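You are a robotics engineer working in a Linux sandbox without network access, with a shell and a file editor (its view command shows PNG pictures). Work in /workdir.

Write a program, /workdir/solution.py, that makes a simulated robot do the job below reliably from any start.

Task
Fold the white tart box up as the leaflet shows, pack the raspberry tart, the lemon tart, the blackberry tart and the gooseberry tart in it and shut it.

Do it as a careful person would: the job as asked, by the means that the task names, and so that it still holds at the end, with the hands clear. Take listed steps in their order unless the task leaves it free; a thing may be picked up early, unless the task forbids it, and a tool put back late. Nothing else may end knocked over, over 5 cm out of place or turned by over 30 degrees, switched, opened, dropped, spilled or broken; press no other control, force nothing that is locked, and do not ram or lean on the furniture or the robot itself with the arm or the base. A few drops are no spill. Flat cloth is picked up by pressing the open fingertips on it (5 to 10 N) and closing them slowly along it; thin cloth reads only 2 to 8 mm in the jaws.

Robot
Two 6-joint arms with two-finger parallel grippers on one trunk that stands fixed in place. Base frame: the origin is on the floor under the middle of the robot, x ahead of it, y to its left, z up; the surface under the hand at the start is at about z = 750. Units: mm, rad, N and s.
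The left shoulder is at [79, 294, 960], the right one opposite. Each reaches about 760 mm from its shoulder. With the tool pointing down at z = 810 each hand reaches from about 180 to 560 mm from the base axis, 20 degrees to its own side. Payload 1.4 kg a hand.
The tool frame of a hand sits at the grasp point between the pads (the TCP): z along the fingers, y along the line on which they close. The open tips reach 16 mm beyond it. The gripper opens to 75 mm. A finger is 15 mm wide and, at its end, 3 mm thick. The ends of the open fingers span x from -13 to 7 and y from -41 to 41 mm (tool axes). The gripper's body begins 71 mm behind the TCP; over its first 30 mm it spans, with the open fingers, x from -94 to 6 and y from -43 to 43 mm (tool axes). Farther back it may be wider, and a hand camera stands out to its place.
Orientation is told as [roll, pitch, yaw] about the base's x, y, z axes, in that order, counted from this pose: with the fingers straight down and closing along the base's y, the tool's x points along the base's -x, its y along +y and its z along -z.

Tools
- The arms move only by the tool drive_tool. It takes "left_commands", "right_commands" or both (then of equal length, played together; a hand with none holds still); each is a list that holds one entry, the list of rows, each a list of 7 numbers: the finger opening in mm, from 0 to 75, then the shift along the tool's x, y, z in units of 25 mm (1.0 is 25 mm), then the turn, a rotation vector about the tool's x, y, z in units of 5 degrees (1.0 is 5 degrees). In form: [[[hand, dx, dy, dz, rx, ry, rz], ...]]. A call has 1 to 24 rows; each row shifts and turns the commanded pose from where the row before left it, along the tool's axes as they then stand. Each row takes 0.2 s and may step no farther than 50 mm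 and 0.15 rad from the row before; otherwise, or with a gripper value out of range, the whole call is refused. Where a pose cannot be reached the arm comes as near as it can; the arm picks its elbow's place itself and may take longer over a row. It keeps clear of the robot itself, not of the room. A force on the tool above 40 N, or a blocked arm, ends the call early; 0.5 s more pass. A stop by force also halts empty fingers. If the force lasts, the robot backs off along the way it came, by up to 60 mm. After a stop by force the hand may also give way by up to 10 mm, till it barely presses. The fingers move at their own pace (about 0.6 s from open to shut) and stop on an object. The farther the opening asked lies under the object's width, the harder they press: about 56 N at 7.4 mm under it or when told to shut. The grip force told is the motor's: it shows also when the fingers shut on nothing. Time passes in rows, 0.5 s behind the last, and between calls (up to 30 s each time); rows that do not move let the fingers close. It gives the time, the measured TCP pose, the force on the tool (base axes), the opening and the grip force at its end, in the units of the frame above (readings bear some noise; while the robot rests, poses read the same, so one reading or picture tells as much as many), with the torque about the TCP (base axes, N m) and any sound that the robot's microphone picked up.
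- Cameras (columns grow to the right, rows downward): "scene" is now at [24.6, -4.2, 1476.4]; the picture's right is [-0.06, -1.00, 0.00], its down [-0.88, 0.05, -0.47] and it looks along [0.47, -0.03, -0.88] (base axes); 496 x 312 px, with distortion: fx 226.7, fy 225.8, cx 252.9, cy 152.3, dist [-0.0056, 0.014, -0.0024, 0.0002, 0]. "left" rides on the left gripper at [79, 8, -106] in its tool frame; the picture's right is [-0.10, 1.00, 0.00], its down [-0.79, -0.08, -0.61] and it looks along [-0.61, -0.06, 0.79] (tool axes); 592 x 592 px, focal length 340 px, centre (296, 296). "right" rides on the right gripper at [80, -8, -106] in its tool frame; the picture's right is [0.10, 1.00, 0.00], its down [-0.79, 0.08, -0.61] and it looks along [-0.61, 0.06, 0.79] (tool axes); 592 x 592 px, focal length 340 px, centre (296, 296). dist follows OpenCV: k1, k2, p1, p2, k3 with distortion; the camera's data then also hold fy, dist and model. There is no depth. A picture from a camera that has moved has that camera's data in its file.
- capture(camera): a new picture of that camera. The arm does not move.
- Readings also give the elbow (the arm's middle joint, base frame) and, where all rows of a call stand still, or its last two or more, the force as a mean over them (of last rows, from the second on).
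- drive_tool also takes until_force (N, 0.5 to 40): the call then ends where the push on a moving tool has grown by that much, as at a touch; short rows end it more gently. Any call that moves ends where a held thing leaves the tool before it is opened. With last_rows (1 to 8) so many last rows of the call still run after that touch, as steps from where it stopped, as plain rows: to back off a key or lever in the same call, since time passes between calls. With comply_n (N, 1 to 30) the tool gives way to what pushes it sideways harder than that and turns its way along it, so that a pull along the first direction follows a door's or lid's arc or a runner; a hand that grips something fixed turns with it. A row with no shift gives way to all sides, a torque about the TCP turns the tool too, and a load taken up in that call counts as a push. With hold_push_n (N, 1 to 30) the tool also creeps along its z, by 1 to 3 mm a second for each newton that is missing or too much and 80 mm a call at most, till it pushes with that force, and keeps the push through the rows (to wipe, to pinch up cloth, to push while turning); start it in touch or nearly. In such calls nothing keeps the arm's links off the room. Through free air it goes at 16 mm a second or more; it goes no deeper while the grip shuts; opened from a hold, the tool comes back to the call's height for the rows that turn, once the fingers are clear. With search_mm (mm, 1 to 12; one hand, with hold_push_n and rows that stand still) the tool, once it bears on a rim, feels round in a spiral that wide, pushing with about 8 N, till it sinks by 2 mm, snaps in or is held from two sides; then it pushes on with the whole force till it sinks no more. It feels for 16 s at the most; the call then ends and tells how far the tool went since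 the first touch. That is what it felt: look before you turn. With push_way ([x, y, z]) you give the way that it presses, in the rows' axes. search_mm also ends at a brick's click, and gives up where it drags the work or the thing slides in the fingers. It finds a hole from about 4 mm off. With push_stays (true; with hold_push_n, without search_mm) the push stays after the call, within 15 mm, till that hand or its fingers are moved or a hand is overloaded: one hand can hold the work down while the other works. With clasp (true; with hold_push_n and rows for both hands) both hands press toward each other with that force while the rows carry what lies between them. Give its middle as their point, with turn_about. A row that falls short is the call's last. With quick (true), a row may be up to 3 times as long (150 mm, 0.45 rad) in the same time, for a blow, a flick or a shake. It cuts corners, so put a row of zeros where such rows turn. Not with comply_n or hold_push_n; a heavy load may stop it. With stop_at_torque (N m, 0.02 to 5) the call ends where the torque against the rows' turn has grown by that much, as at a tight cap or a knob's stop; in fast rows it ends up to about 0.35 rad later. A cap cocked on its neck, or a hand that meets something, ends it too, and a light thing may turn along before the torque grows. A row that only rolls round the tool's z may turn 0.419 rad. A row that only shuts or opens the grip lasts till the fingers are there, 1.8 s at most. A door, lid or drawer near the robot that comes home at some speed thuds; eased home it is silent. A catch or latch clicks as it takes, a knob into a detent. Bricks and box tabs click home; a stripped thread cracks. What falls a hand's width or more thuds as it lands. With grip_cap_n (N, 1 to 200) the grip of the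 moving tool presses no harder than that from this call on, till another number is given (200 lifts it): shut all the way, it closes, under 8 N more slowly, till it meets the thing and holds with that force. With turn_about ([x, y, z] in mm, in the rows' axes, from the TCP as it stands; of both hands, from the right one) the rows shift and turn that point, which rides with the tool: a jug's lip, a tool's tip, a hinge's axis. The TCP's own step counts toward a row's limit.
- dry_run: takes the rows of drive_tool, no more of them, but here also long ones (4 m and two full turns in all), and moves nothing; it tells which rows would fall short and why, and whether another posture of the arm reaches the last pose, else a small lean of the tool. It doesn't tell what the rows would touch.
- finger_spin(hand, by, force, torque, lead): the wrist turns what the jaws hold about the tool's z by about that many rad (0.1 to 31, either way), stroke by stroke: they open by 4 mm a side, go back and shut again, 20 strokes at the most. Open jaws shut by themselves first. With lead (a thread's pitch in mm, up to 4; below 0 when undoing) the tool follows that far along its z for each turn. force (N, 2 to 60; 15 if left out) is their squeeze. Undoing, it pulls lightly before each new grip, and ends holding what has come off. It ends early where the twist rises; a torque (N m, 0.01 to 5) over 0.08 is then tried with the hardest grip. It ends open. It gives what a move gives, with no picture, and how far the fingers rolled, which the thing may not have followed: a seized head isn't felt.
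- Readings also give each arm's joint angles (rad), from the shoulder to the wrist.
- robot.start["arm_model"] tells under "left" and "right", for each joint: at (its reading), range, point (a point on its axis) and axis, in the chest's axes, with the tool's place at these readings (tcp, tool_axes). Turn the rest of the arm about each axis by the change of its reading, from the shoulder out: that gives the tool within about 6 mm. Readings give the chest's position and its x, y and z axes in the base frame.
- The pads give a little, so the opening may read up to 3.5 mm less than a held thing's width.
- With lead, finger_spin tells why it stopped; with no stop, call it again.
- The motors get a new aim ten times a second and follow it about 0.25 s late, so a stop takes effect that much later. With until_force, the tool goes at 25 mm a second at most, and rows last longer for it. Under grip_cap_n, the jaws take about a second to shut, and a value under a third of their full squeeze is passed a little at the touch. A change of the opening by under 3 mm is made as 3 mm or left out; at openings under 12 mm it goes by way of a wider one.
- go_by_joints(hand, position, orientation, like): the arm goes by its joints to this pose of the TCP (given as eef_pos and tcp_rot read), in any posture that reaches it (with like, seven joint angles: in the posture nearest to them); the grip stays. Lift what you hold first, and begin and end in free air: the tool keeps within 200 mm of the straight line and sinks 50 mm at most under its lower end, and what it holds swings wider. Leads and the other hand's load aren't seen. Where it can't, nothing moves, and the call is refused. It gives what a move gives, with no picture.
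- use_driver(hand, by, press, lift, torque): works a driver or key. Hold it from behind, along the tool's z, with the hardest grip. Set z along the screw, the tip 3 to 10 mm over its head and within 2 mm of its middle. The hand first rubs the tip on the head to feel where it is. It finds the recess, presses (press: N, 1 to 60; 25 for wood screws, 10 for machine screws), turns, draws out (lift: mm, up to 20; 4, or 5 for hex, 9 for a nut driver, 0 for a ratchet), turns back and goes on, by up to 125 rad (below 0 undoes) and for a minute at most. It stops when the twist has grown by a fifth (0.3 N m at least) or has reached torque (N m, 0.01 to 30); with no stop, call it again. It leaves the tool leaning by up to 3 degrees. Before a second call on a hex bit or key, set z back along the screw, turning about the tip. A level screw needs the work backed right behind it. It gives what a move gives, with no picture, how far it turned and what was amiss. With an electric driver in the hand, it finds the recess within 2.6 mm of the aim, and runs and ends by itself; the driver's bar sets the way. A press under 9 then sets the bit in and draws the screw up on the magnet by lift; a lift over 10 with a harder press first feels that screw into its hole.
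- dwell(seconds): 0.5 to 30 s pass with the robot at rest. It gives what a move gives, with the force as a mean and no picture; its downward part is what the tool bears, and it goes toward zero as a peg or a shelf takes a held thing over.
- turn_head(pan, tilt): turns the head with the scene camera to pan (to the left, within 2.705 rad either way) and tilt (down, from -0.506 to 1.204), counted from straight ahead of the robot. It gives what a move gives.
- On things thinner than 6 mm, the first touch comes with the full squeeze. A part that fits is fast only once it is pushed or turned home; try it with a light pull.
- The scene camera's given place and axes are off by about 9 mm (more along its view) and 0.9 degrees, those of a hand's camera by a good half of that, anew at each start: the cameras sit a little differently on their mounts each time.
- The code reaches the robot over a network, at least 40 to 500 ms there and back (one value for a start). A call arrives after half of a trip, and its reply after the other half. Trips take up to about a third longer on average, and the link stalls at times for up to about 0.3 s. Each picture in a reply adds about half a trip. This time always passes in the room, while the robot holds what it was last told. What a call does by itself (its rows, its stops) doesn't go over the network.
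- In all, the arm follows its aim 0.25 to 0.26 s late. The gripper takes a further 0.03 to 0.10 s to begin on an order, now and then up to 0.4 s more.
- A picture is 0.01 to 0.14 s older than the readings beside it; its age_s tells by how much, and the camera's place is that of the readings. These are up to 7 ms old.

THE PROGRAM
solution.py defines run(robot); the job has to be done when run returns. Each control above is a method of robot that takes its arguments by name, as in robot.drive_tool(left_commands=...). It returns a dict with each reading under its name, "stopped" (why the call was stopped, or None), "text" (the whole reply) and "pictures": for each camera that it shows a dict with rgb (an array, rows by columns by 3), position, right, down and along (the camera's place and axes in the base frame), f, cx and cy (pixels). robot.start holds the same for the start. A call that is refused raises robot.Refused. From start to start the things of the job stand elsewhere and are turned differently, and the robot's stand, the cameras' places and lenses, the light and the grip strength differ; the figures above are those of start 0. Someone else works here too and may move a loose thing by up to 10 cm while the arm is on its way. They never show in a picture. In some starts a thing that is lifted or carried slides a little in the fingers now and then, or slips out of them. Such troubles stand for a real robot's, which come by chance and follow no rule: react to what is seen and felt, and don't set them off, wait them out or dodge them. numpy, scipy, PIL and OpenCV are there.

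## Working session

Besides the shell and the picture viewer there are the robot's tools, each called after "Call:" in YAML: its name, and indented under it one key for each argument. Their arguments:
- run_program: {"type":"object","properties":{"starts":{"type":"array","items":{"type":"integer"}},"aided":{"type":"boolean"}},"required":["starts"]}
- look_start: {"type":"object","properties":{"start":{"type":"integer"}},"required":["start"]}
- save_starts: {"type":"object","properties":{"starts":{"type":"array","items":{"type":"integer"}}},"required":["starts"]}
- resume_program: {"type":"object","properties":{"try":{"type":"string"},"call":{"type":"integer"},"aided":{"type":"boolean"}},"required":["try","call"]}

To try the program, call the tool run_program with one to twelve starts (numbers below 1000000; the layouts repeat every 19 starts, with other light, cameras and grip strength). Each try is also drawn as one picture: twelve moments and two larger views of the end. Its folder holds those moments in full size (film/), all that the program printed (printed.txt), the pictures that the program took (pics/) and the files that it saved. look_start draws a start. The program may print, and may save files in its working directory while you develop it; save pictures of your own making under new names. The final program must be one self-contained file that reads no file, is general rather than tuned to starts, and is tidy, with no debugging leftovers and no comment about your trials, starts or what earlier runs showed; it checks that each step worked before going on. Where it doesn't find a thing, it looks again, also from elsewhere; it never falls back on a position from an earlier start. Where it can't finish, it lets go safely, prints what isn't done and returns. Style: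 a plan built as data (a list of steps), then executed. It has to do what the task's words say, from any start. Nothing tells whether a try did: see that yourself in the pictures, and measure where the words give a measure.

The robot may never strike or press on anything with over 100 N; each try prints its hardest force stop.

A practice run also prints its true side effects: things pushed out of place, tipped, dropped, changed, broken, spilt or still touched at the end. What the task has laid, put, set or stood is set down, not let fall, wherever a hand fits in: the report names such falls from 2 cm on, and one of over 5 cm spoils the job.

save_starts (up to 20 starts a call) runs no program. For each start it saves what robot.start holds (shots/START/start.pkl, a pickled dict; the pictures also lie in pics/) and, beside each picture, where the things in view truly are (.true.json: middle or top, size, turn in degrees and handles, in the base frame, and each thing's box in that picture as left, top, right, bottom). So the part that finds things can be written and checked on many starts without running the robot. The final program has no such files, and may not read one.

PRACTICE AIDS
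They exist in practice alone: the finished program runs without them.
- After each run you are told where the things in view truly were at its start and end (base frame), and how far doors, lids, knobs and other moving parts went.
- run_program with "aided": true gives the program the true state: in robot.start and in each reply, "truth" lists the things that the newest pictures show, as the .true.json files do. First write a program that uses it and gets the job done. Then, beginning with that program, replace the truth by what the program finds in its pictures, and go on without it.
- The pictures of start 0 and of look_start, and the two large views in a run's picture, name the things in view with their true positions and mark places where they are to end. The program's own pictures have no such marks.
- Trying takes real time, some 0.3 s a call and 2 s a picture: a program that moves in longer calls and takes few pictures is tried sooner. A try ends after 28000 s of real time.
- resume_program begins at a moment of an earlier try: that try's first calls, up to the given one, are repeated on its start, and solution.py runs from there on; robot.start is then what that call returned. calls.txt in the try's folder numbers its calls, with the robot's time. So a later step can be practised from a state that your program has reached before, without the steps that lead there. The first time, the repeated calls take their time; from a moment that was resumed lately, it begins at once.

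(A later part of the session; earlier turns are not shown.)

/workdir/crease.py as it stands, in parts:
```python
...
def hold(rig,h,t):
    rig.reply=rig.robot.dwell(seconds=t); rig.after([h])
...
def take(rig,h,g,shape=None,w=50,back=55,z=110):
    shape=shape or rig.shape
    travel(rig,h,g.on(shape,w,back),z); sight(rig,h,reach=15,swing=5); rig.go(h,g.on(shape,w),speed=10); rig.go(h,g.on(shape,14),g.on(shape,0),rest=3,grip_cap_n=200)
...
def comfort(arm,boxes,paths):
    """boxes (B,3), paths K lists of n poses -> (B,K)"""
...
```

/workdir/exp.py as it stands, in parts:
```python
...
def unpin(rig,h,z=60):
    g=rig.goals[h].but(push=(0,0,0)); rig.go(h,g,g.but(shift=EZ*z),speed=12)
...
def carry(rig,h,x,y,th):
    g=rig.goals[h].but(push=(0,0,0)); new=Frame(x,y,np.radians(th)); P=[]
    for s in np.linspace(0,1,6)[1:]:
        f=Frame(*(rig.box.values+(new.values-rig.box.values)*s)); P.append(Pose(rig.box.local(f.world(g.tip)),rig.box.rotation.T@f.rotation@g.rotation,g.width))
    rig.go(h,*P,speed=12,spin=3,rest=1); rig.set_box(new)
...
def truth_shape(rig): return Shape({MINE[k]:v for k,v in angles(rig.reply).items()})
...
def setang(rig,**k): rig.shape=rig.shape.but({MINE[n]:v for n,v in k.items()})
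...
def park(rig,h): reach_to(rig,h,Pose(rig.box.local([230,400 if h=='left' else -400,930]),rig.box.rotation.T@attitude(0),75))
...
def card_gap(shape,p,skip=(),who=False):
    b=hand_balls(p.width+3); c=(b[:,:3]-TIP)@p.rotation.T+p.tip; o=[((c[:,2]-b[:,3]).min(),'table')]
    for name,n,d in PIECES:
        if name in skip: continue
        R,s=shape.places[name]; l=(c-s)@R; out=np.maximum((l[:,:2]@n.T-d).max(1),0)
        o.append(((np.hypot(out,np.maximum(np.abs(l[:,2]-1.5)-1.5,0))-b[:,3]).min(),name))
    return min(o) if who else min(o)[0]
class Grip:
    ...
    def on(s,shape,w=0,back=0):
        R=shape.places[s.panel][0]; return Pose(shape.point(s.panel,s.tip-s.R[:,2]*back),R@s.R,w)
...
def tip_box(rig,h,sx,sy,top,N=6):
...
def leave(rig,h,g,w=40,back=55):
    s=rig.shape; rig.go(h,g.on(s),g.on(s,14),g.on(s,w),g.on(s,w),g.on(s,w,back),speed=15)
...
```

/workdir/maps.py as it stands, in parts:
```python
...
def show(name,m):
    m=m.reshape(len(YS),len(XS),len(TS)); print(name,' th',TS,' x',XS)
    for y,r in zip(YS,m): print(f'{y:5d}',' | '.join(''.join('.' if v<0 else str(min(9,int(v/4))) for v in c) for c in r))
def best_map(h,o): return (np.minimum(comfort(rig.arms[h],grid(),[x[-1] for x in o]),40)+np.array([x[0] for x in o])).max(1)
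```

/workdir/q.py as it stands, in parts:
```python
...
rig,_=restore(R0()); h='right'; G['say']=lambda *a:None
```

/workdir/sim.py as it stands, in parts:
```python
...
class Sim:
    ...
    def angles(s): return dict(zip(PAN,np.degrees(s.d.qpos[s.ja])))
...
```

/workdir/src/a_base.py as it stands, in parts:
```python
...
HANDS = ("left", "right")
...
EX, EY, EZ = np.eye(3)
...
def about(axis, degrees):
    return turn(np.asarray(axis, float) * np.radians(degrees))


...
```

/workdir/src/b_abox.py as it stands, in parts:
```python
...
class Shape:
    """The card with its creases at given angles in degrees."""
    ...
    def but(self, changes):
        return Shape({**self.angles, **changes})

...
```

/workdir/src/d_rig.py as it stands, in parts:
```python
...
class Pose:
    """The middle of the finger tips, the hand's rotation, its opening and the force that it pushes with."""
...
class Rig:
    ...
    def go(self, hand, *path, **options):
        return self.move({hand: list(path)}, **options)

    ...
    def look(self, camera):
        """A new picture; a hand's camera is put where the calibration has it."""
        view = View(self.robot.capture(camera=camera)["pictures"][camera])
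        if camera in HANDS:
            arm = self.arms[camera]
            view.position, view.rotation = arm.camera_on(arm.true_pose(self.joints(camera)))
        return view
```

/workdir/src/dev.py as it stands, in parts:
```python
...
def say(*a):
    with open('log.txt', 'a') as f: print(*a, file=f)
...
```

```bash
cd /workdir && cat src/a_base.py src/c_arm.py && ls runs/070_start14 runs/070_start14/film v | head -80
```

```text
import cv2
import numpy as np
from scipy.linalg import block_diag
from scipy.ndimage import map_coordinates
from scipy.optimize import least_squares
from scipy.spatial.transform import Rotation

HANDS = ("left", "right")
TABLE = 750.0
CARD = 3.0
DOWN = np.diag([-1.0, 1.0, -1.0])
TIP = np.array([1.0, 0.0, 16.0])
EX, EY, EZ = np.eye(3)


class Trouble(Exception):
    """A step that cannot be finished."""


def turn(vector):
    """The rotation matrix of a rotation vector."""
    x, y, z = vector
    angle = np.sqrt(x * x + y * y + z * z)
    if angle < 1e-9:
        return np.eye(3)
    k = np.array([[0, -z, y], [z, 0, -x], [-y, x, 0]]) / angle
    return np.eye(3) + np.sin(angle) * k + (1 - np.cos(angle)) * k @ k


def about(axis, degrees):
    return turn(np.asarray(axis, float) * np.radians(degrees))


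def rotvec(matrix):
    return Rotation.from_matrix(matrix).as_rotvec()


def orthonormal(matrix):
    u, _, vt = np.linalg.svd(matrix)
    return u @ vt


def read_pose(reply, hand):
    rotation = Rotation.from_euler("xyz", reply[hand + "_tcp_rot"]).as_matrix() @ DOWN
    return np.array(reply[hand + "_eef_pos"], float), rotation


class Chain:
    """The kinematics of one arm as its motors read it."""

    JOINTS = [0, 1, 3, 4, 5, 6]
    # The give of each joint in rad per N m: in its motor, which the readings show, and behind it, which they don't.
    GIVE = np.array([1 / 300] * 3 + [1 / 11] * 3)
    HIDDEN_GIVE = np.array([0.0012, 0.0012, 0.0016, 0.0065, 0.0065, 0.0065])
    # How far friction lets each joint trail its command.
    FRICTION = np.array([0.0005, 0.003, 0.003, 0.008, 0.009, 0.009])

    def __init__(self, start, hand):
        model = start["arm_model"][hand]
        axes, origin = np.array(start["chest axes"]).T, np.array(start["chest position"])
        self.at = np.array(model["at"])[self.JOINTS]
        self.limits = np.array(model["range"])[self.JOINTS]
        self.points = np.array(model["point"])[self.JOINTS] @ axes.T + origin
        self.axes = np.array(model["axis"])[self.JOINTS] @ axes.T
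        self.axes /= np.linalg.norm(self.axes, axis=1)[:, None]
        self.tcp = axes @ np.array(model["tcp"]) + origin
        self.tool = orthonormal(axes @ np.array(model["tool_axes"]).T)

    def forward(self, q):
        """TCP position and rotation, and each joint's point and axis."""
        rotation, shift = np.eye(3), np.zeros(3)
        points, axes = np.empty((6, 3)), np.empty((6, 3))
        for i in range(6):
            points[i], axes[i] = rotation @ self.points[i] + shift, rotation @ self.axes[i]
            rotation = rotation @ turn(self.axes[i] * (q[i] - self.at[i]))
            shift = points[i] - rotation @ self.points[i]
        return rotation @ self.tcp + shift, rotation @ self.tool, points, axes

    def inverse(self, position, rotation, q):
        """The joint angles near q for a TCP pose, or None."""
        q = np.array(q, float)
        for _ in range(25):
            p, r, points, axes = self.forward(q)
            miss = np.r_[(position - p) / 200, rotvec(rotation @ r.T)]
            if np.abs(miss).max() < 2e-4:
                return q
            jac = np.r_[np.cross(axes, p - points).T / 200, axes.T]
            step = np.linalg.solve(jac.T @ jac + 1e-4 * np.eye(6), jac.T @ miss)
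            q += step * min(1.0, 0.5 / np.abs(step).max())
            q[2] = max(q[2], 0.3)
        return None

    def postures(self, positions, rotations):
        """The joint angles for many TCP poses at once, in closed form, and where the wrist then is."""
        tcp, tool, points, axes = self.forward(np.zeros(6))
        side = axes[0, 2]
        centre = np.array([points[5, 0], points[0, 1], points[5, 2]])
        upper, fore, last = points[2] - points[1], points[3] - points[2], centre[2] - points[3, 2]
        wrist = positions + rotations @ (tool.T @ (centre - tcp))
        out = wrist - points[0]
        azimuth = np.arctan2(out[..., 1], out[..., 0])
        ahead = np.stack([np.cos(azimuth), np.sin(azimuth), 0 * azimuth], -1)
        x, y, z = np.moveaxis(np.stack([ahead, np.cross(EZ, ahead) * side, 0 * ahead + EZ], -2) @ rotations, -1, 0)
        pitch = np.arctan2(z[..., 0], z[..., 2]) % (2 * np.pi)
        roll = np.arctan2(x[..., 2] * np.sin(pitch) - x[..., 0] * np.cos(pitch),
                          y[..., 0] * np.cos(pitch) - y[..., 2] * np.sin(pitch))
        roll = (side * -np.pi / 2 - side * roll + np.pi) % (2 * np.pi) - np.pi
        far = np.hypot(out[..., 0], out[..., 1]) - last * np.sin(pitch) - (points[1, 0] - points[0, 0])
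        high = wrist[..., 2] - last * np.cos(pitch) - points[1, 2]
        a, b = np.hypot(upper[0], upper[2]), np.hypot(fore[0], fore[2])
        bend = np.arccos(np.clip((far ** 2 + high ** 2 - a * a - b * b) / (2 * a * b), -1, 1))
        shoulder = np.arctan2(far, high) - np.arctan2(b * np.sin(bend), a + b * np.cos(bend))
        elbow = bend - np.arctan2(fore[0], fore[2])
        return np.stack([azimuth * side, shoulder, elbow, pitch - shoulder - elbow, np.arccos(np.clip(z[..., 1], -1, 1)), roll], -1), wrist

    def room(self, q):
        """How far the joints are from their nearest stop, or from the stretched elbow."""
        return np.minimum(np.minimum(q - self.limits[:, 0], self.limits[:, 1] - q).min(-1), q[..., 2] - 0.4)

    def effort(self, q, push):
        """The joints' torques with which the finger tips push with this force."""
        position, rotation, points, axes = self.forward(q)
        return np.cross(axes, position + rotation @ TIP - points) @ push / 1000

    def weight(self, q):
        """The torque of the links' weight on each joint."""
        _, rotation, points, axes = self.forward(q)
        centres = [(points[1] + points[2]) / 2, (points[2] + points[3]) / 2, points[4], points[5] + rotation[:, 2] * 45]
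        torque = np.zeros(6)
        for centre, mass, last in zip(centres, (1.5, 1.0, 0.8, 0.75), (2, 3, 4, 6)):
            arm = centre - points[:last]
            torque[:last] += mass * 9.81e-3 * (arm[:, 0] * axes[:last, 1] - arm[:, 1] * axes[:last, 0])
        return torque
def hand_balls(width):
    """The hand as balls (x, y, z, radius) in the tool frame."""
    finger = [(1, 1, 12, 4), (-3, 2, 0, 7), (-1, 4, -16, 7), (-16, 4, -14, 8), (-2, 6, -34, 9), (-22, 7, -32, 10),
              (-38, 7, -36, 9), (-3, 10, -54, 10), (-28, 10, -54, 12), (-56, 10, -54, 11), (-84, 10, -60, 11)]
    balls = [(x, side * (y + width / 2), z, r) for x, y, z, r in finger for side in (-1, 1)]
    balls += [(x, y, -80, 17) for x in (-10, -44, -78) for y in (-28, 0, 28)]
    balls += [(-44, 0, z, 31) for z in (-112, -140, -168)] + [(79, 0, -112, 21), (45, 0, -120, 9), (15, 0, -122, 9)]
    return np.array(balls, float)


def gap_between(a, b):
    """The least distance between two sets of balls."""
    return (np.linalg.norm(a[:, None, :3] - b[None, :, :3], axis=2) - a[:, None, 3] - b[None, :, 3]).min()


class Arm:
    """One arm: its command, and the errors between what its motors read and where it truly is."""

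    # Joint offsets, sag of three joints per N m, turn and shift of the camera on its mount.
    PRIOR = np.r_[np.zeros(6), 0.0012, 0.0016, 0.0065, np.zeros(6)]
    SPREAD = np.r_[np.full(6, 0.035), 0.0007, 0.0007, 0.002, np.full(3, 0.007), np.full(3, 4.0)]
    TIP_CORNER = np.array([5.9, 1.7, 15.7])

    def __init__(self, start, hand):
        self.hand, self.chain = hand, Chain(start, hand)
        self.errors = self.PRIOR.copy()
        self.command = read_pose(start, hand)
        self.q, self.lead = self.joints(start), np.zeros(6)
        view = View(start["pictures"][hand])
        position, rotation = self.command
        self.mount = rotation.T @ (view.position - position), rotation.T @ view.rotation
        self.sightings, self.touches, self.tips = [], [], None

    def joints(self, reply):
        q = np.array(reply[self.hand + "_joint angles"])[Chain.JOINTS]
        exact = self.chain.inverse(*read_pose(reply, self.hand), q)
        return q if exact is None else exact

    def bend(self, weight, errors):
        return errors[:6] + np.r_[0, errors[6:9], 0, 0] * weight

    def true_pose(self, q, errors=None, weight=None):
        errors = self.errors if errors is None else errors
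        weight = self.chain.weight(q) if weight is None else weight
        return self.chain.forward(q + self.bend(weight, errors))[:2]

    def camera_on(self, pose, errors=None):
        errors = self.errors if errors is None else errors
        return pose[0] + pose[1] @ (self.mount[0] + errors[12:]), pose[1] @ self.mount[1] @ turn(errors[9:12])

    def solve(self, position, rotation, q):
        """The motor angles that truly put the TCP at this pose, or None."""
        bend = self.bend(self.chain.weight(q), self.errors)
        true = self.chain.inverse(position, rotation, q + bend)
        return None if true is None else true - self.bend(self.chain.weight(true - bend), self.errors)

    def balls(self, q, width):
        """The hand, wrist and forearm as balls in the base frame."""
        position, rotation, points, _ = self.chain.forward(q + self.errors[:6])
        balls = hand_balls(width)
        balls[:, :3] = balls[:, :3] @ rotation.T + position
        links = [np.r_[points[2] + (points[3] - points[2]) * share, 42] for share in np.linspace(0, 1, 7)]
        return np.vstack([balls, np.r_[points[4], 42], np.r_[(points[3] + points[4]) / 2, 40]] + links)

    def body_gap(self, q, width):
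        """How far the hand and wrist are from the robot's platform and from the arms' feet."""
        x, y, z, radius = self.balls(q, width)[:-7].T
        platform = np.hypot(np.maximum(x - 146, 0), np.maximum(z - 835, 0))
        foot = np.hypot(np.maximum(np.hypot(x - 60, np.abs(y) - 300) - 40, 0), np.maximum(z - 990, 0))
        return (np.minimum(platform, foot) - radius).min()

    def misfits(self, errors, box):
        """Everything that was seen and felt against the model, in standard deviations."""
        parts = [(errors - self.PRIOR) / self.SPREAD]
        for q, weight, position, rotation, whiten in self.sightings:
            p, r = self.camera_on(self.true_pose(q, errors, weight), errors)
            parts.append(whiten @ np.r_[rotvec(box.rotation.T @ r @ rotation.T), box.local(p) - position])
        for q, weight, corner, z in self.touches:
            p, r = self.true_pose(q, errors, weight)
            parts.append([((p + r @ corner)[2] - z) / 0.7])
        if self.tips is not None:
            view, pixels, width = self.tips
            corners = np.array([self.TIP_CORNER * [1, side, 1] + [0, side * width / 2, 0] for side in (-1, 1)])
            parts.append((view.project(corners, self.camera_on((np.zeros(3), np.eye(3)), errors)) - pixels).ravel() / 1.0)
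        return np.concatenate(parts)

    def add_sighting(self, q, fit):
        covariance = fit.covariance + np.diag([0.003 ** 2] * 3 + [0.8 ** 2] * 3)
        self.sightings.append((q, self.chain.weight(q), *fit.pose, np.linalg.inv(np.linalg.cholesky(covariance))))


def calibrate(arms, box, guess):
    """Fits both arms' errors and the blank's place to all sightings; gives the blank's frame."""
    spread = np.array([10.0, 10.0, 0.03])

    def misfits(x):
        frame = Frame(*x[30:])
        return np.concatenate([arm.misfits(x[15 * i:15 * i + 15], frame) for i, arm in enumerate(arms)]
                              + [(x[30:] - guess.values) / spread])

    x = np.concatenate([arm.errors for arm in arms] + [box.values])
    x = least_squares(misfits, x, x_scale=np.r_[Arm.SPREAD, Arm.SPREAD, spread], loss="soft_l1", f_scale=2.0, max_nfev=12).x
    for i, arm in enumerate(arms):
        arm.errors = x[15 * i:15 * i + 15]
    return Frame(*x[30:])
runs/070_start14:
calls.txt
ck_at_234.pkl
ck_at_235.pkl
ck_at_236.pkl
ck_at_237.pkl
ck_at_238.pkl
ck_at_239.pkl
ck_at_240.pkl
ck_at_241.pkl
film
film.png
log.txt
pics
printed.txt
rec.pkl
see_242.pkl
solution.py

runs/070_start14/film:
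00_550s.png
01_550s.png
02_550s.png
03_550s.png
04_550s.png
05_550s.png
06_571s.png
07_571s.png
08_571s.png
09_571s.png
10_571s.png
11_571s.png

v:
a.png
b.png
ortho0.png
ortho0m.png
ortho7.png
ortho7m.png
```

```bash
cd /workdir && cat src/b_vision.py; cat l2; cat last.py; cat fake.py; cat mkx.py
```

```text
class View:
    """A picture and the pose of its camera."""

    def __init__(self, picture):
        self.rgb = np.ascontiguousarray(picture["rgb"])
        self.focal = np.array([picture["f"], picture.get("fy", picture["f"])])
        self.centre = np.array([picture["cx"], picture["cy"]])
        self.dist = np.array(picture.get("dist", np.zeros(5)), float)
        self.position = np.array(picture["position"], float)
        self.rotation = orthonormal(np.array([picture["right"], picture["down"], picture["along"]]).T)
        self.size = np.array(self.rgb.shape[1::-1])

    def project(self, points, pose=None):
        position, rotation = pose or (self.position, self.rotation)
        local = (points - position) @ rotation
        depth = np.maximum(local[..., 2], 1e-3)
        x, y = local[..., 0] / depth, local[..., 1] / depth
        if self.dist.any():
            k1, k2, p1, p2, k3 = self.dist
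            r2 = np.minimum(x * x + y * y, 3.0)
            k = 1 + r2 * (k1 + r2 * (k2 + r2 * k3))
            x, y = x * k + 2 * p1 * x * y + p2 * (r2 + 2 * x * x), y * k + p1 * (r2 + 2 * y * y) + 2 * p2 * x * y
        return np.stack([x, y], -1) * self.focal + self.centre

    def rays(self, pixels):
        xy = (np.asarray(pixels, float) - self.centre) / self.focal
        if self.dist.any():
            xy = cv2.undistortPoints(xy.reshape(-1, 1, 2), np.eye(3), self.dist).reshape(xy.shape)
        return np.concatenate([xy, np.ones(xy.shape[:-1] + (1,))], -1) @ self.rotation.T

    def on_level(self, pixels, z):
        rays = self.rays(pixels)
        return self.position + rays * ((z - self.position[2]) / rays[..., 2])[..., None]

    def inside(self, pixels, border=4):
        return ((pixels > border) & (pixels < self.size - 1 - border)).all(-1)

    def whiteness(self, blur=0.8):
        """High on the card, low on the wood."""
        return np.log(cv2.GaussianBlur(self.rgb[..., 2].astype(np.float32), (0, 0), blur) + 20)

    def dark(self):
        """Where the black parts of the robot are."""
        value = self.rgb.max(2)
        mask = (value < 0.5 * np.percentile(value, 75)).astype(np.uint8)
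        return cv2.dilate(cv2.morphologyEx(mask, cv2.MORPH_OPEN, np.ones((7, 7))), np.ones((9, 9))) > 0


class Frame:
    """Where the box lies on the table."""

    def __init__(self, x, y, yaw):
        self.values = np.array([x, y, yaw], float)
        self.origin, self.rotation = np.array([x, y, TABLE]), turn([0, 0, yaw])

    def world(self, points):
        return np.asarray(points, float) @ self.rotation.T + self.origin

    def local(self, points):
        return (np.asarray(points, float) - self.origin) @ self.rotation


def in_front(view, pose, polygon):
    """The part of a polygon that lies before the camera."""
    depth = (polygon - pose[0]) @ pose[1][:, 2] - 15
    kept = []
    for i in range(len(polygon)):
        if depth[i - 1] * depth[i] < 0:
            kept.append(polygon[i] + (polygon[i - 1] - polygon[i]) * depth[i] / (depth[i] - depth[i - 1]))
        if depth[i] >= 0:
            kept.append(polygon[i])
    return kept


def silhouette(view, pose, shape):
    """The pixels that the card covers."""
    mask = np.zeros(view.size[::-1], np.uint8)
    for faces in shape.faces():
        corners = in_front(view, pose, faces[0]) + in_front(view, pose, faces[1])
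        if len(corners) > 2:
            pixels = np.round(view.project(np.array(corners), pose) * 4).astype(np.int32)
            cv2.fillConvexPoly(mask, cv2.convexHull(pixels), 1, shift=2)
    return mask > 0


class Outline:
    """Those edge samples of a shape that a camera sees against the background."""

    def __init__(self, view, pose, shape, hidden):
        points, out, normals = shape.edges()
        along = np.cross(out, normals)
        pixels = view.project(points, pose)
        tangent = view.project(points + along, pose) - pixels
        length = np.linalg.norm(tangent, axis=1) + 1e-9
        across = np.c_[-tangent[:, 1], tangent[:, 0]] / length[:, None]
        across *= np.sign(((view.project(points + out, pose) - pixels) * across).sum(1))[:, None]
        face = np.sign(((view.project(points + normals, pose) - pixels) * across).sum(1)) * CARD / 2
        points = points + normals * face[:, None]
        pixels, covered = view.project(points, pose), silhouette(view, pose, shape)
        seen = view.inside(pixels, 8) & ((points - pose[0]) @ pose[1][:, 2] > 30)
        for mask, offset in ((hidden, 0), (covered, 2.5), (covered, 5)):
            columns, rows = np.round(pixels[seen] + across[seen] * offset).astype(int).T
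            seen[seen] = ~mask[rows, columns]
        self.seen, self.face = seen, face[seen, None]
        self.points, self.pixels, self.across = points[seen], pixels[seen], across[seen]
        self.weight = np.minimum(length[seen], 1.0)

    def on(self, shape):
        """The same samples with the creases at other angles."""
        points, _, normals = shape.edges()
        return points[self.seen] + normals[self.seen] * self.face


def nearest_steps(white, pixels, across, reach):
    """The strongest step from card to wood within reach of each pixel, and a weight for it."""
    offsets = np.arange(-reach - 1, reach + 1.01, 0.25)
    line = pixels[:, None] + across[:, None] * offsets[None, :, None]
    profile = map_coordinates(white, [line[..., 1], line[..., 0]], order=1, mode="nearest")
    steps = profile[:, :-8] - profile[:, 8:]
    best, height = steps.argmax(1), steps.max(1)
    weight = np.clip(height / 0.12, 0, 1) * (height > 0.035) * (best > 0) * (best < steps.shape[1] - 1)
    return pixels + across * offsets[4:-4][best][:, None], weight


class Fit:
    """A camera's pose in the box frame and the card's shape, fitted to the card's edges in a picture."""

    def __init__(self, view, pose, shape, spread):
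        self.view, self.pose, self.shape = view, pose, shape
        self.white, self.hidden = view.whiteness(), view.dark()
        self.guess, self.prior = pose, np.diag(np.array(spread, float) ** -2)
        self.share, self.count, self.covariance = 0.0, 0.0, None

    def outline(self):
        return Outline(self.view, self.pose, self.shape, self.hidden)

    def search(self, positions, rotations, blur):
        """How well the outline lies on edges from each of these camera poses."""
        outline = self.outline()
        some = slice(None, None, len(outline.points) // 150 + 1)
        smooth = cv2.GaussianBlur(self.white, (0, 0), blur)
        slope = np.stack([cv2.Sobel(smooth, cv2.CV_32F, 1, 0), cv2.Sobel(smooth, cv2.CV_32F, 0, 1)], -1) * blur / 8
        slope[self.hidden] = slope[[0, -1]] = slope[:, [0, -1]] = 0
        pixels = self.view.project(outline.points[some], (positions[:, None], rotations))
        pixels = np.clip(pixels + 0.5, 0, self.view.size - 1).astype(int)
        rise = -(slope[pixels[..., 1], pixels[..., 0]] * outline.across[some]).sum(-1)
        return np.clip(rise, -0.036, 0.036) @ outline.weight[some]

    def refine(self, reaches, free=()):
        """Draws the outline onto the edges within ever smaller reaches; free names the creases that may turn."""
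        first = self.shape
        for reach in reaches:
            outline = self.outline()
            if outline.weight.sum() < 12:
                self.share = 0.0
                return
            found, weight = nearest_steps(self.white, outline.pixels, outline.across, reach)
            turned = [outline.on(self.shape.but({name: self.shape.angles[name] + 1})) - outline.points for name in free]
            change = np.zeros(len(free))
            for _ in range(3):
                position, rotation = self.pose
                points = outline.points + sum(way * degrees for way, degrees in zip(turned, change))
                local, normal = (points - position) @ rotation, outline.across
                miss = ((self.view.project(points, self.pose) - found) * normal).sum(1)
                pull = np.c_[normal, -(normal * local[:, :2]).sum(1) / local[:, 2]] * self.view.focal[0] / local[:, 2:] @ rotation.T
                jac = np.column_stack([np.cross(pull, points - position), -pull] + [(pull * way).sum(1) for way in turned])
                trust = weight * outline.weight / (1 + (4 * miss / reach) ** 2)
                prior = block_diag(self.prior, np.eye(len(free)) / 3.0 ** 2)
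                away = np.r_[rotvec(rotation @ self.guess[1].T), position - self.guess[0],
                             np.array([self.shape.angles[name] - first.angles[name] for name in free]) + change]
                information = jac.T @ (jac * trust[:, None]) / 4 + prior
                step = -np.linalg.solve(information, jac.T @ (trust * miss) / 4 + prior @ away)
                self.pose, change = (position + step[3:6], turn(step[:3]) @ rotation), change + step[6:]
            self.shape = self.shape.but({name: self.shape.angles[name] + degrees for name, degrees in zip(free, change)})
        self.count = outline.weight @ ((np.abs(miss) < 1.3) & (weight > 0))
        self.share = self.count / max(outline.weight.sum(), 30)
        self.covariance = np.linalg.inv(information)[:6, :6]

    def best_of(self, positions, rotations, blur, free=()):
        """Tries the most promising of these camera poses and keeps the one that fits best."""
        score, shape, tried = self.search(positions, rotations, blur), self.shape, []
        points = self.outline().points[::10]
        if len(points) < 2:
            return self
        pixels = self.view.project(points, (positions[:, None], rotations))
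        for _ in range(4):
            best = score.argmax()
            score[np.median(np.linalg.norm(pixels - pixels[best], axis=2), axis=1) < 4 * blur] = -np.inf
            self.pose, self.shape = (positions[best], rotations[best]), shape
            self.refine([4 * blur, 3 * blur, 2 * blur, 1.5 * blur, 3, 2.5, 2.5], free)
            tried.append((self.share, self.count, self.pose, self.shape, self.covariance))
            if self.share > 0.8:
                break
        self.share, self.count, self.pose, self.shape, self.covariance = max(tried, key=lambda entry: entry[0])
        return self


def lattice(*spans):
    """All combinations of values from -reach to reach, for pairs of reach and step."""
    axes = [np.arange(-round(reach / step), round(reach / step) + 1) * step for reach, step in spans]
    return np.stack(np.meshgrid(*axes), -1).reshape(-1, len(spans))


def fit_camera(view, box, span):
    """Fits a hand's camera to the flat blank when the hand may point elsewhere by span (rad)."""
    position, rotation = box.local(view.position), box.rotation.T @ view.rotation
    turns = Rotation.from_rotvec(lattice((span, 0.012), (span, 0.012), (0.05, 0.025))).as_matrix()
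    fit = Fit(view, (position, rotation), Shape({}), [0.05] * 3 + [8.0] * 3)
    return fit.best_of(np.tile(position, (len(turns), 1)), rotation @ turns, 3.0)


def fit_box(view, box, shape, reach, swing, free=()):
    """Fits the card when it may have slid by reach (mm) and turned by swing (degrees)."""
    position, rotation = box.local(view.position), box.rotation.T @ view.rotation
    fit = Fit(view, (position, rotation), shape, [0.015, 0.015, 1.0, 100.0, 100.0, 2.0])
    points = fit.outline().points
    if len(points) < 12:
        return fit
    distance = np.linalg.norm(points - position, axis=1)
    pivot = np.average(points, 0, distance ** -2) * [1, 1, 0]
    step = max(reach / 11, np.percentile(distance, 25) * 5 / view.focal[0])
    moves = lattice((reach, step), (reach, step), (np.radians(swing), step / 150))
    turns = Rotation.from_rotvec(moves[:, 2:] * EZ).as_matrix()
    blur = 0.55 * step * view.focal[0] / np.percentile(distance, 25)
    return fit.best_of(turns @ (position - pivot) + pivot + moves * [1, 1, 0], turns @ rotation, blur, free)


def find_finger_tips(pictures):
    """The pixels of the two open finger tips, from pictures with changing backgrounds."""
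    value = np.median([cv2.GaussianBlur(p.max(2).astype(np.float32), (0, 0), 0.6) for p in pictures], 0)
    tips = []
    for left in (140, 330):
        window = cv2.resize(value[210:330, left:left + 120], None, fx=4, fy=4, interpolation=cv2.INTER_LINEAR)
        level = (np.percentile(window, 4) + np.percentile(window, 70)) / 2
        _, labels = cv2.connectedComponents((window < level).astype(np.uint8))
        lowest = labels[-1][labels[-1] > 0]
        if not len(lowest):
            return None
        rows, columns = np.nonzero(labels == np.bincount(lowest).argmax())
        if rows.min() < 8:
            return None
        tips.append([left + (columns[rows <= rows.min() + 10].mean() - 1.5) / 4, 210 + (rows.min() - 2) / 4])
    return np.array(tips)
#!/bin/bash
W=${W:-200} S='s/ M\[[^ ]*//g; s/ r\[[^ ]*//g; s/ tilt\[.*\]//; s/\.[0-9]([],])/\1/g; s/ [FN]Be[0-9]+//g; s/ G[0-9]+//g; s/( l g.*) r g\[[^B]*/\1 /' ./lg $1 $2
import sys,glob,os
from mont import mont
d=sorted(glob.glob('runs/*'))[-1] if len(sys.argv)<4 else sorted(glob.glob('runs/'+sys.argv[3]))[-1]
fs=sorted(glob.glob(d+'/pics/*.png'))[-int(sys.argv[1]):]
mont(fs,'v/a.png',min(4,len(fs)),float(sys.argv[2]))
"""kinematic stand-in: checks reach and arm-arm clearance of a resumed experiment"""
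import runpy,sys,os,numpy as np,pickle,traceback
G=runpy.run_path('solution.py'); g=G['run'].__globals__
os.makedirs('/tmp/fk',exist_ok=True); os.chdir('/tmp/fk'); open('log.txt','w')
class Fake:
    class Refused(Exception): pass
    start={}
    def rep(s):
        r={'text':'','stopped':None,'t':0}
        for h,a in s.rig.arms.items():
            p,R=a.chain.forward(a.q)[:2]
            r[h+'_eef_pos']=p; r[h+'_tcp_rot']=g['Rotation'].from_matrix(R@g['DOWN']).as_euler('xyz'); r[h+'_joint angles']=np.insert(a.q,2,0)
            r[h+'_width']=s.rig.goals[h].width; r[h+'_contact_force']=[0,0,0]; r[h+'_gripper_force']=0; r[h+'_ft_torque']=[0,0,0]
        return r
    def __getattr__(s,k): return lambda **kw: s.rep()
F=Fake(); old=g['restore']
def restore(robot):
    rig,e=old(robot); F.rig=rig; A0.update(oa(rig.reply)); return rig,e
import collections; A0={}; oa=g['angles']; g['angles']=lambda r:collections.defaultdict(lambda:30.,A0); g['restore']=restore; g['checkpoint']=lambda *a,**k:None
Rig=g['Rig']; rows_for=Rig.rows_for; pend={}
def rf(self,hand,poses):
    o=rows_for(self,hand,poses); pend[hand]=o; return o
Rig.rows_for=rf
def after(self,hands):
    self.reply=F.rep(); n=len(pend[hands[0]][0]); worst=1e9; low=1e9
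    for i in range(n):
        B=[a.balls(pend[h][1][i][0],pend[h][0][i][0]) if h in hands else a.balls(a.q,self.goals[h].width) for h,a in self.arms.items()]
        worst=min(worst,g['gap_between'](*B)); low=min([low]+[(b[4:,2]-b[4:,3]).min()-750 for b,h in zip(B,self.arms) if not self.goals[h].push.any()])
    body=min(self.arms[h].body_gap(x[0],40) for h in hands for x in pend[h][1])
    if worst<30 or low<-1 or body<30: print('call',self.robot.n,hands,'gap',round(worst),'low',round(low),'body',round(body))
if 'drag' in g:
    od=g['drag']
    def nd(rig,h,x,y,th,*a,**k): od(rig,h,x,y,th,*a,**k); rig.set_box(g['Frame'](x,y,np.radians(th)))
    g['drag']=nd
Rig.after=after; Rig.look=lambda s,c: s.robot.capture(camera=c)
try: G['run'](F); print('fake ok')
except Exception as e: print('FAKE FAIL',repr(e),[f'{f.name}:{f.line[:80]}' for f in traceback.extract_tb(e.__traceback__)[1:-2]][-3:])
"""mkx.py [run-glob checkpoint]: builds solution.py from src + dev + exp.py"""
import sys,glob,base64
s='\n\n'.join(open(f).read() for f in sorted(glob.glob('src/[a-z]_*.py'))+['src/dev.py','exp.py'])
if len(sys.argv)>2:
    f=sorted(glob.glob(f'runs/{sys.argv[1]}*/ck_'+(f'at_{sys.argv[2]}.pkl' if sys.argv[2].isdigit() else f'{sys.argv[2]}_*.pkl')))[-1]; print(f)
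    s+=f"\nRESUME={base64.b64encode(open(f,'rb').read())!r}\n"
open('solution.py','w').write(s); compile(s,'s','exec')
```

```bash
cd /workdir && ./x 070 241 <<'E'
rig.shape=truth_shape(rig); setang(rig,NFe=90,FFe=90,NBe=82,FBe=82,NS=90,FS=90,FW=90,WT=80,IW=100)
g=rig.goals['left']; rig.go('left',g.but(shift=EZ*50)); park(rig,'left')
unpin(rig,h,80)
g=tip_box(rig,h,-1,-1,88)
carry(rig,h,390,-170,-15)
leave(rig,h,g)
park(rig,h); rig.look('scene')
E
```

```text
runs/070_start14/ck_at_241.pkl
FAKE FAIL Trouble('the right hand cannot reach [-81.  34. 110.] of the box') ['reach_to:rig.go(h,a,*mid,b,p,spin=7.5)', 'go:return self.move({hand: list(path)}, **options)', 'move:planned = {hand: self.rows_for(hand, path) for hand, path in poses.items()}']
```

```bash
cd /workdir && cat /tmp/fk/log.txt | cut -c1-200 | tail -5; cat q.py; cat maps.py | head -40
```

```text
tip [-17, 25, (40, 26, 0, 0)]
import runpy,os,sys,numpy as np
G=runpy.run_path('/workdir/solution.py'); G=G['run'].__globals__; globals().update(G)
class R0: start={}; Refused=Exception
rig,_=restore(R0()); h='right'; G['say']=lambda *a:None
exec(open('/workdir/q.py').read())
import itertools
up={'near side':90,'far side':90,'near front ear':90,'far front ear':90,'near back ear':84,'far back ear':84,'front wall':90,'wall top':85,'inner wall':95}
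XS,YS,TS=(320,360,400,440,480),(-60,-130,-200,-270),(-90,-75,-60,-45,-30,-15,0,15,30)
def grid(): return [(x,y,np.radians(t)) for y in YS for x in XS for t in TS]
def show(name,m):
    m=m.reshape(len(YS),len(XS),len(TS)); print(name,' th',TS,' x',XS)
    for y,r in zip(YS,m): print(f'{y:5d}',' | '.join(''.join('.' if v<0 else str(min(9,int(v/4))) for v in c) for c in r))
def best_map(h,o): return (np.minimum(comfort(rig.arms[h],grid(),[x[-1] for x in o]),40)+np.array([x[0] for x in o])).max(1)
```

```bash
cd /workdir && cat > m1.py <<'E'
exec(open('maps.py').read())
S=Shape(up)
def tip_opts(sx,sy,top,S=S):
    k='near side' if sx<0 else 'far side'; H=np.array([0,91.6*sy,1.5]); o=[]
    for al in (-40,0,40):
        for lam in (-50,-40,-20,0,20,40,50):
            for f in (0,1):
                g=Grip(k,al,26,lam,f); p=g.on(S.but({k:90}))
                P=[Pose(H+about(EX,-t*sy)@(p.tip-H),about(EX,-t*sy)@p.rotation,0) for t in np.linspace(0,top,5)]
                c=min(card_gap(S,p.but(width=40),(k,)),card_gap(Shape({}),P[-1]))
                if c>3: o.append((0,0,g,[g.on(S,50,55)]+P))
    return o
for sx in (-1,1):
    o=tip_opts(sx,-1,88); print([x[2].args for x in o])
    for hh in HANDS[::-1]: show(f'{hh} {sx}',best_map(hh,o))
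E
python3 m1.py
```

```text
[(-40, 26, 20, 1), (-40, 26, 40, 0), (0, 26, 20, 0), (0, 26, 20, 1), (0, 26, 40, 0), (0, 26, 50, 0), (40, 26, 0, 0), (40, 26, 0, 1), (40, 26, 20, 0), (40, 26, 40, 0), (40, 26, 50, 0)]
right -1  th (-90, -75, -60, -45, -30, -15, 0, 15, 30)  x (320, 360, 400, 440, 480)
  -60 ......2.0 | .....14.. | .....45.1 | .....16.1 | .....34..
 -130 ......... | .....2..3 | .....8..1 | ....17..0 | .....4.1.
 -200 ......... | ........0 | .......2. | ....7.03. | ...04....
 -270 ......03. | .......2. | ......... | ......1.. | ...45.2..
left -1  th (-90, -75, -60, -45, -30, -15, 0, 15, 30)  x (320, 360, 400, 440, 480)
  -60 ......... | ......... | ......... | ......... | .........
 -130 ......... | ......... | ......... | ......... | .........
 -200 ......... | ......... | ......... | ......... | .........
 -270 ......... | ......... | ......... | ......... | .........
[(-40, 26, -50, 1), (-40, 26, -40, 1), (-40, 26, -20, 1), (-40, 26, 0, 0), (-40, 26, 0, 1), (0, 26, -50, 1), (0, 26, -40, 1), (0, 26, -20, 0), (0, 26, -20, 1), (40, 26, -40, 1), (40, 26, -20, 0)]
right 1  th (-90, -75, -60, -45, -30, -15, 0, 15, 30)  x (320, 360, 400, 440, 480)
  -60 ....113.1 | .....0... | ......... | ......... | .........
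 -130 ....64... | ...334.0. | ....0.0.. | ......... | .........
 -200 ....0..2. | ...66.... | ..212.... | ...2..... | .........
 -270 ......2.. | ...4..0.. | ..340.... | ..2...... | .........
left 1  th (-90, -75, -60, -45, -30, -15, 0, 15, 30)  x (320, 360, 400, 440, 480)
  -60 ......... | ......... | ......... | ......... | .........
 -130 ......... | ......... | ......... | ......... | .........
 -200 ......... | ......... | ......... | ......... | .........
 -270 ......... | ......... | ......... | ......... | .........
```

```bash
cd /workdir && cat >> crease.py <<'E'
def tip_box(rig,h,sy,top,places,N=6):
    H=np.array([0,91.6*sy,1.5]); o=[]
    for k in ('near side','far side'):
      for al in (-45,-20,0,20,45):
        for lam in range(-50,51,10):
            for f in (0,1):
                g=Grip(k,al,26,lam,f); p=g.on(rig.shape.but({k:90}))
                P=[Pose(H+about(EX,-t*sy)@(p.tip-H),about(EX,-t*sy)@p.rotation,0,-EZ*N*min(1,.4+t/25)) for t in np.linspace(0,top,int(top/5)+1)]
                c=min(card_gap(rig.shape,p.but(width=40),(k,)),card_gap(Shape({}),P[-1]))
                if c>4: o.append((g,P))
    B=[(x,y,np.radians(t)) for x,y,t in places]
    m=np.minimum(comfort(rig.arms[h],B,[P[::3]+P[-1:] for g,P in o]),comfort(rig.arms[h],[rig.box.values],[[g.on(rig.shape,50,55),P[0]] for g,P in o]))
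    i,j=np.unravel_index(m.argmax(),m.shape); g,P=o[j]; say('tip',round(m.max()),places[i],g.panel,g.args)
    take(rig,h,g); carry(rig,h,*places[i]); rig.go(h,P[0],spin=3); rig.go(h,*P[:9],spin=4,speed=10); rig.go(h,*P[9:],spin=4,speed=10); hold(rig,h,8); rig.go(h,*P[::-1],spin=5,speed=15); return g
E
./x 070 241 <<'E'
rig.shape=truth_shape(rig); setang(rig,NFe=90,FFe=90,NBe=82,FBe=82,NS=90,FS=90,FW=90,WT=80,IW=100)
g=rig.goals['left']; rig.go('left',g.but(shift=EZ*50)); park(rig,'left')
unpin(rig,h,80)
g=tip_box(rig,h,-1,90,[(x,y,t) for x in (360,380,400,420) for y in (-100,-130,-160,-190) for t in range(-40,11,5)])
leave(rig,h,g)
park(rig,h); rig.look('scene')
E
cut -c1-200 /tmp/fk/log.txt | tail -3
```

```text
runs/070_start14/ck_at_241.pkl
fake ok
tip 42 (380, -100, -10) near side (-45, 26, 30, 1)
```

Call:
resume_program:
  try: "070_start14"
  call: 241
  aided: true

```text
start 14: the program ran to its end; ended at 619 s after 16 calls; force stops 0; side effects: none; picture: runs/071_start14/film.png
truly, at the start (base frame, mm): white tart box middle [350.0, -206.0, 751.0], turned 161.0 degrees; raspberry tart middle [378.0, 179.0, 763.0], turned -114.0 degrees; white tart box inside top [349.0, -208.0, 753.0], turned 161.0 degrees; lemon tart middle [343.0, 100.0, 763.0], turned -114.0 degrees; blackberry tart middle [456.0, 145.0, 763.0], turned -114.0 degrees; gooseberry tart middle [422.0, 66.0, 763.0], turned -114.0 degrees; small baking sheet middle [400.0, 123.0, 755.0], turned -114.0 degrees; white tart box right front ear middle [284.0, -59.0, 751.0], turned to -0.0 degrees (shut 90.0, open 0.0); white tart box right side middle [245.0, -170.0, 751.0], turned to 0.0 degrees (shut 90.0, open 0.0); white tart box front wall middle [388.0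, -96.0, 751.0], turned to -0.0 degrees (shut 90.0, open 0.0); white tart box wall top middle [397.0, -70.0, 751.0], turned to -0.0 degrees (shut 90.0, open 0.0); white tart box inner wall middle [406.0, -44.0, 751.0], turned to 0.0 degrees (shut 90.0, open 0.0); white tart box right back ear middle [207.0, -279.0, 751.0], turned to 0.0 degrees (shut 90.0, open 0.0); white tart box left front ear middle [493.0, -131.0, 751.0], turned to -0.0 degrees (shut 90.0, open 0.0); white tart box left side middle [455.0, -242.0, 751.0], turned to 0.0 degrees (shut 90.0, open 0.0); white tart box back wall middle [312.0, -316.0, 751.0], turned to -0.0 degrees (shut 90.0, open 0.0)
truly, at the end (base frame, mm): white tart box middle [372.0, -91.0, 751.0], turned 174.0 degrees; raspberry tart middle [378.0, 179.0, 763.0], turned -114.0 degrees; white tart box inside top [371.0, -92.0, 753.0], turned 174.0 degrees; lemon tart middle [343.0, 100.0, 763.0], turned -114.0 degrees; blackberry tart middle [456.0, 145.0, 763.0], turned -114.0 degrees; gooseberry tart middle [422.0, 66.0, 763.0], turned -114.0 degrees; white tart box lid flap middle [339.0, -382.0, 886.0], turned to 0.0 degrees (shut 90.0, open 0.0); white tart box right lid wing middle [248.0, -285.0, 829.0], turned to 1.4 degrees (shut 90.0, open 0.0); white tart box lid middle [349.0, -293.0, 827.0], turned to -1.0 degrees (shut 90.0, open 0.0); white tart box left lid wing middle [449.0, -307.0, 829.0], turned to 1.0 degrees (shut 90.0, open 0.0); white tart box right back ear middle [302.0, -174.0, 777.0], turned to 83.7 degrees (shut 90.0, open 0.0); white tart box back wall middle [359.0, -202.0, 766.0], turned to 34.6 degrees (shut 90.0, open 0.0); white tart box left back ear middle [421.0, -188.0, 776.0], turned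 to 84.2 degrees (shut 90.0, open 0.0); white tart box right side middle [285.0, -81.0, 776.0], turned to 88.8 degrees (shut 90.0, open 0.0); small baking sheet middle [400.0, 123.0, 755.0], turned -114.0 degrees; white tart box left side middle [458.0, -100.0, 776.0], turned to 89.1 degrees (shut 90.0, open 0.0)
truly, parts that move: white tart box right front ear turns from 90 (shut) to 0 (open) degrees: -0 at the start, -0 to 90.2 on the way, 89.6 at the end; white tart box right side turns from 90 (shut) to 0 (open) degrees: 0 at the start, 0 to 91.5 on the way, 88.8 at the end; white tart box front wall turns from 90 (shut) to 0 (open) degrees: -0 at the start, -0 to 90.5 on the way, 89.5 at the end; white tart box wall top turns from 90 (shut) to 0 (open) degrees: -0 at the start, -0 to 88 on the way, 80.5 at the end; white tart box inner wall turns from 90 (shut) to 0 (open) degrees: 0 at the start, 0 to 111 on the way, 98.6 at the end; white tart box right back ear turns from 90 (shut) to 0 (open) degrees: 0 at the start, 0 to 89.9 on the way, 83.7 at the end; white tart box left front ear turns from 90 (shut) to 0 (open) degrees: -0 at the start, -0 to -0 on the way, -0 at the end; white tart box left side turns from 90 (shut) to 0 (open) degrees: 0 at the start, 0 to 91.5 on the way, 89.1 at the end
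```

```bash
cd /workdir && ./l2 071 | tail -16; python3 -c "
from PIL import Image
im=Image.open('runs/071_start14/film.png'); print(im.size)"
```

```text
#242 l g[0,88,148] e[4,-2,5] w60 F[-5,7,-2] B379,-184,751,-10 FS91 FW90 FWg1 IW99 NFe90 NS90 WT80 
#243 l g[-238,558,180] e[-0,-0,3] w75 F[-3,-2,-1] B379,-184,751,-10 FS91 FW90 FWg1 IW99 NFe90 NS90 WT80 
#244 r g[0,-45,83] e[2,4,0] w0 F[0,0,-3] B379,-184,751,-10 FS91 FW90 FWg1 IW99 NFe90 NS90 WT80 
tip 42 (380, -100, -10) near side (-45, 26, 30, 1)
#245 r g[-86,-18,75] e[0,-1,1] w50 F[0,0,1] B379,-184,751,-10 FS91 FW90 FWg1 IW99 NFe90 NS90 WT80 
  sight 0.97 48 tip[-92, -23, 74] vs truth[-6, 1, -1] yaw0.3
#247 r g[-86,-45,28] e[1,-0,1] w50 F[1,4,9] B379,-184,752,-10 FS91 FW90 FWg1 IW99 NFe90 NS90 WT80 
#248 r g[-86,-45,28] e[2,-1,2] w2 F[-1,-1,8] B381,-187,753,-10 tilt1 FS91 FW90 FWg1 IW99 NFe90 NS92 WT80 
#249 r g[-107,39,28] e[3,-1,3] w2 F[-1,-6,5] B378,-102,754,-10 tilt1 FS91 FW90 FWg1 IW99 NFe90 NS91 WT80 
#250 r g[-86,-45,28] e[2,-0,3] w2 F[-1,-7,8] B378,-101,753,-10 tilt1 FS91 FW90 FWg1 IW99 NFe90 NS91 WT80 
#251 r g[-86,-73,51] e[2,-2,0] w2 F[-1,3,18] B372,-121,809,-10 tilt39 BW39 FS89 FW90 FWg1 IW99 NFe90 NS89 NW1 WT80 
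#252 r g[-86,-118,48] e[4,-0,-2] w2 F[-2,1,7] B361,-185,845,-9 tilt90 BW90 FS89 FW90 FWg1 IW99 NFe90 NS89 NW1 WT80 
#253 r g[-86,-118,48] e[4,-0,-2] w2 F[-1,1,7] B360,-185,845,-9 tilt90 BW90 FS89 FW90 FWg1 IW99 NFe90 NS89 NW1 WT80 
#254 r g[-86,-45,28] e[3,2,2] w2 F[-2,-1,6] B377,-96,752,-9 BW35 FS89 FW90 FWg1 IW99 NFe90 NS90 NW1 WT80 
#255 r g[-86,-18,75] e[2,1,-3] w40 F[1,0,-2] B372,-91,751,-6 BW35 FS89 FW90 FWg1 IW99 LID-1 NFe90 NS89 NW1 WT80 
#256 r g[-96,-321,180] e[-0,0,-4] w75 F[-1,1,-3] B372,-91,751,-6 BW35 FS89 FWg1 LID-1 NFe90 NS89 NW1 WT80 
(1280, 1000)
```

View /workdir/runs/071_start14/film.png

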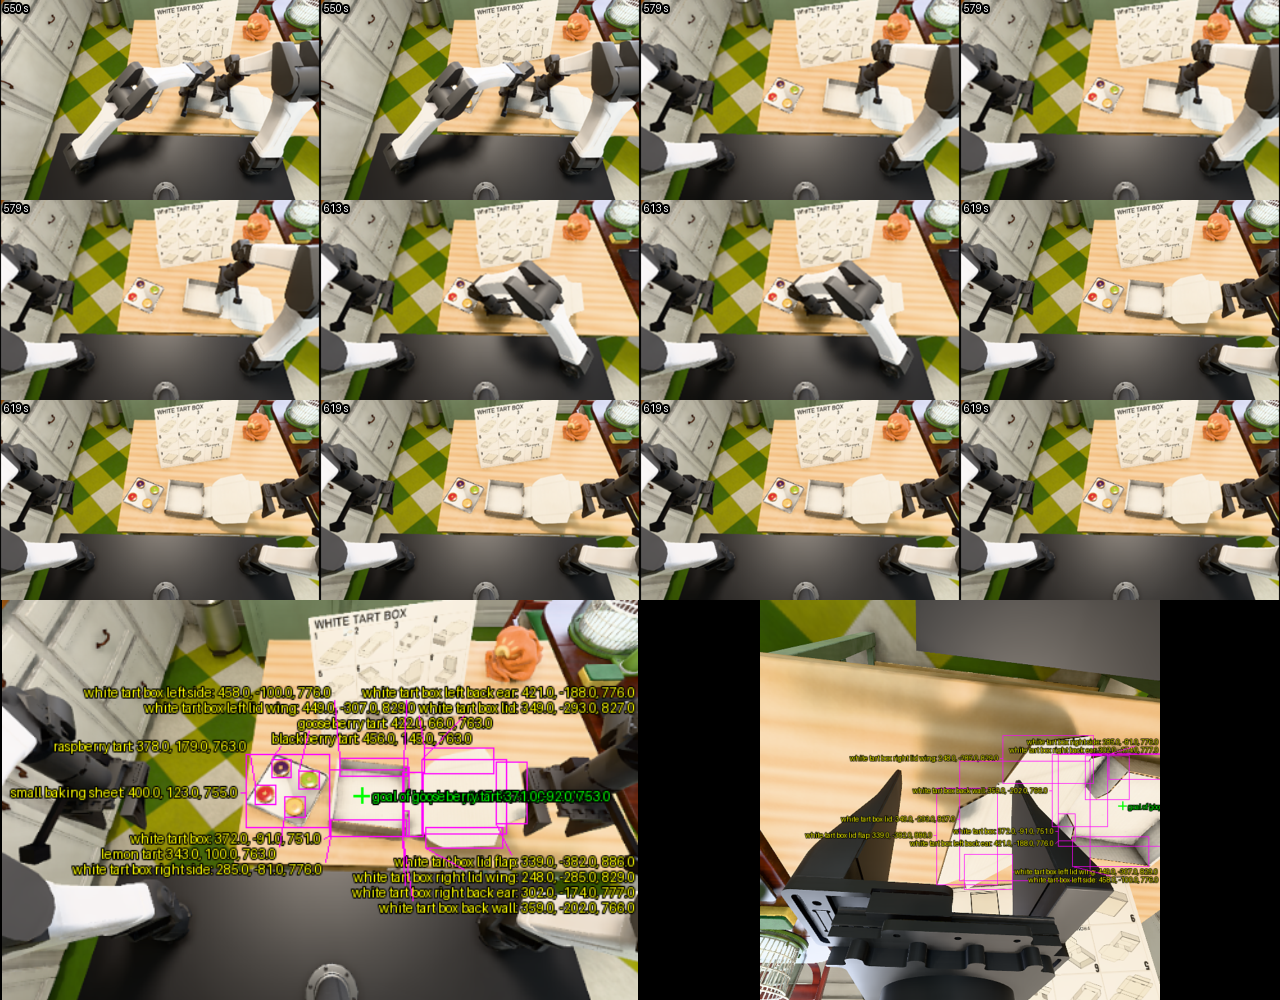

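```bash
cd /workdir && ./x 071 256 <<'E' >/dev/null
pass
E
cat > m2.py <<'E'
exec(open('maps.py').read())
rig.shape=Shape({**up,'back wall':35})
def opts(panel,alongs,leans,t0,hand0,top,As,depth=26):
    o=[]; S=rig.shape.but({panel:t0}); A0=S.angles['back wall']; end=.64*(top-12)
    for al in alongs:
      for lam in leans:
        for f in (0,1):
          g=Grip(panel,al,depth,lam,f)
          for A in As:
            shapes=[S.but({panel:hand0})]+[S.but({'back wall':a,panel:t}) for a,t in (((A0+A)/2,(hand0+top)/2),(A,top))]+[S.but({'back wall':A0,panel:max(end,hand0)})]
            P=[g.on(shapes[0],50,40)]+[g.on(s) for s in shapes]+[g.on(shapes[-1],30,40)]
            c=min(card_gap(s,p,(g.panel,),True) for s,p in zip([S]+shapes+[shapes[-1]],P))
            if c[0]>-4: o.append((min(c[0],0),A,g,P))
    return o
if __name__=='__main__':
  for panel,s in (('near wing',-1),('far wing',1)):
    for t0,h0,top in ((0,45,153),(0,45,105),(58,90,153)):
        o=opts(panel,[s*a for a in (-30,0,40)],[s*l for l in range(-60,81,20)],t0,h0,top,(15,35,55,75))
        show(f'{panel} {t0} {h0} {top} n={len(o)}',best_map('right',o))
E
time python3 m2.py
```

```text
real	0m0.352s
user	0m0.513s
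sys	0m0.032s
```

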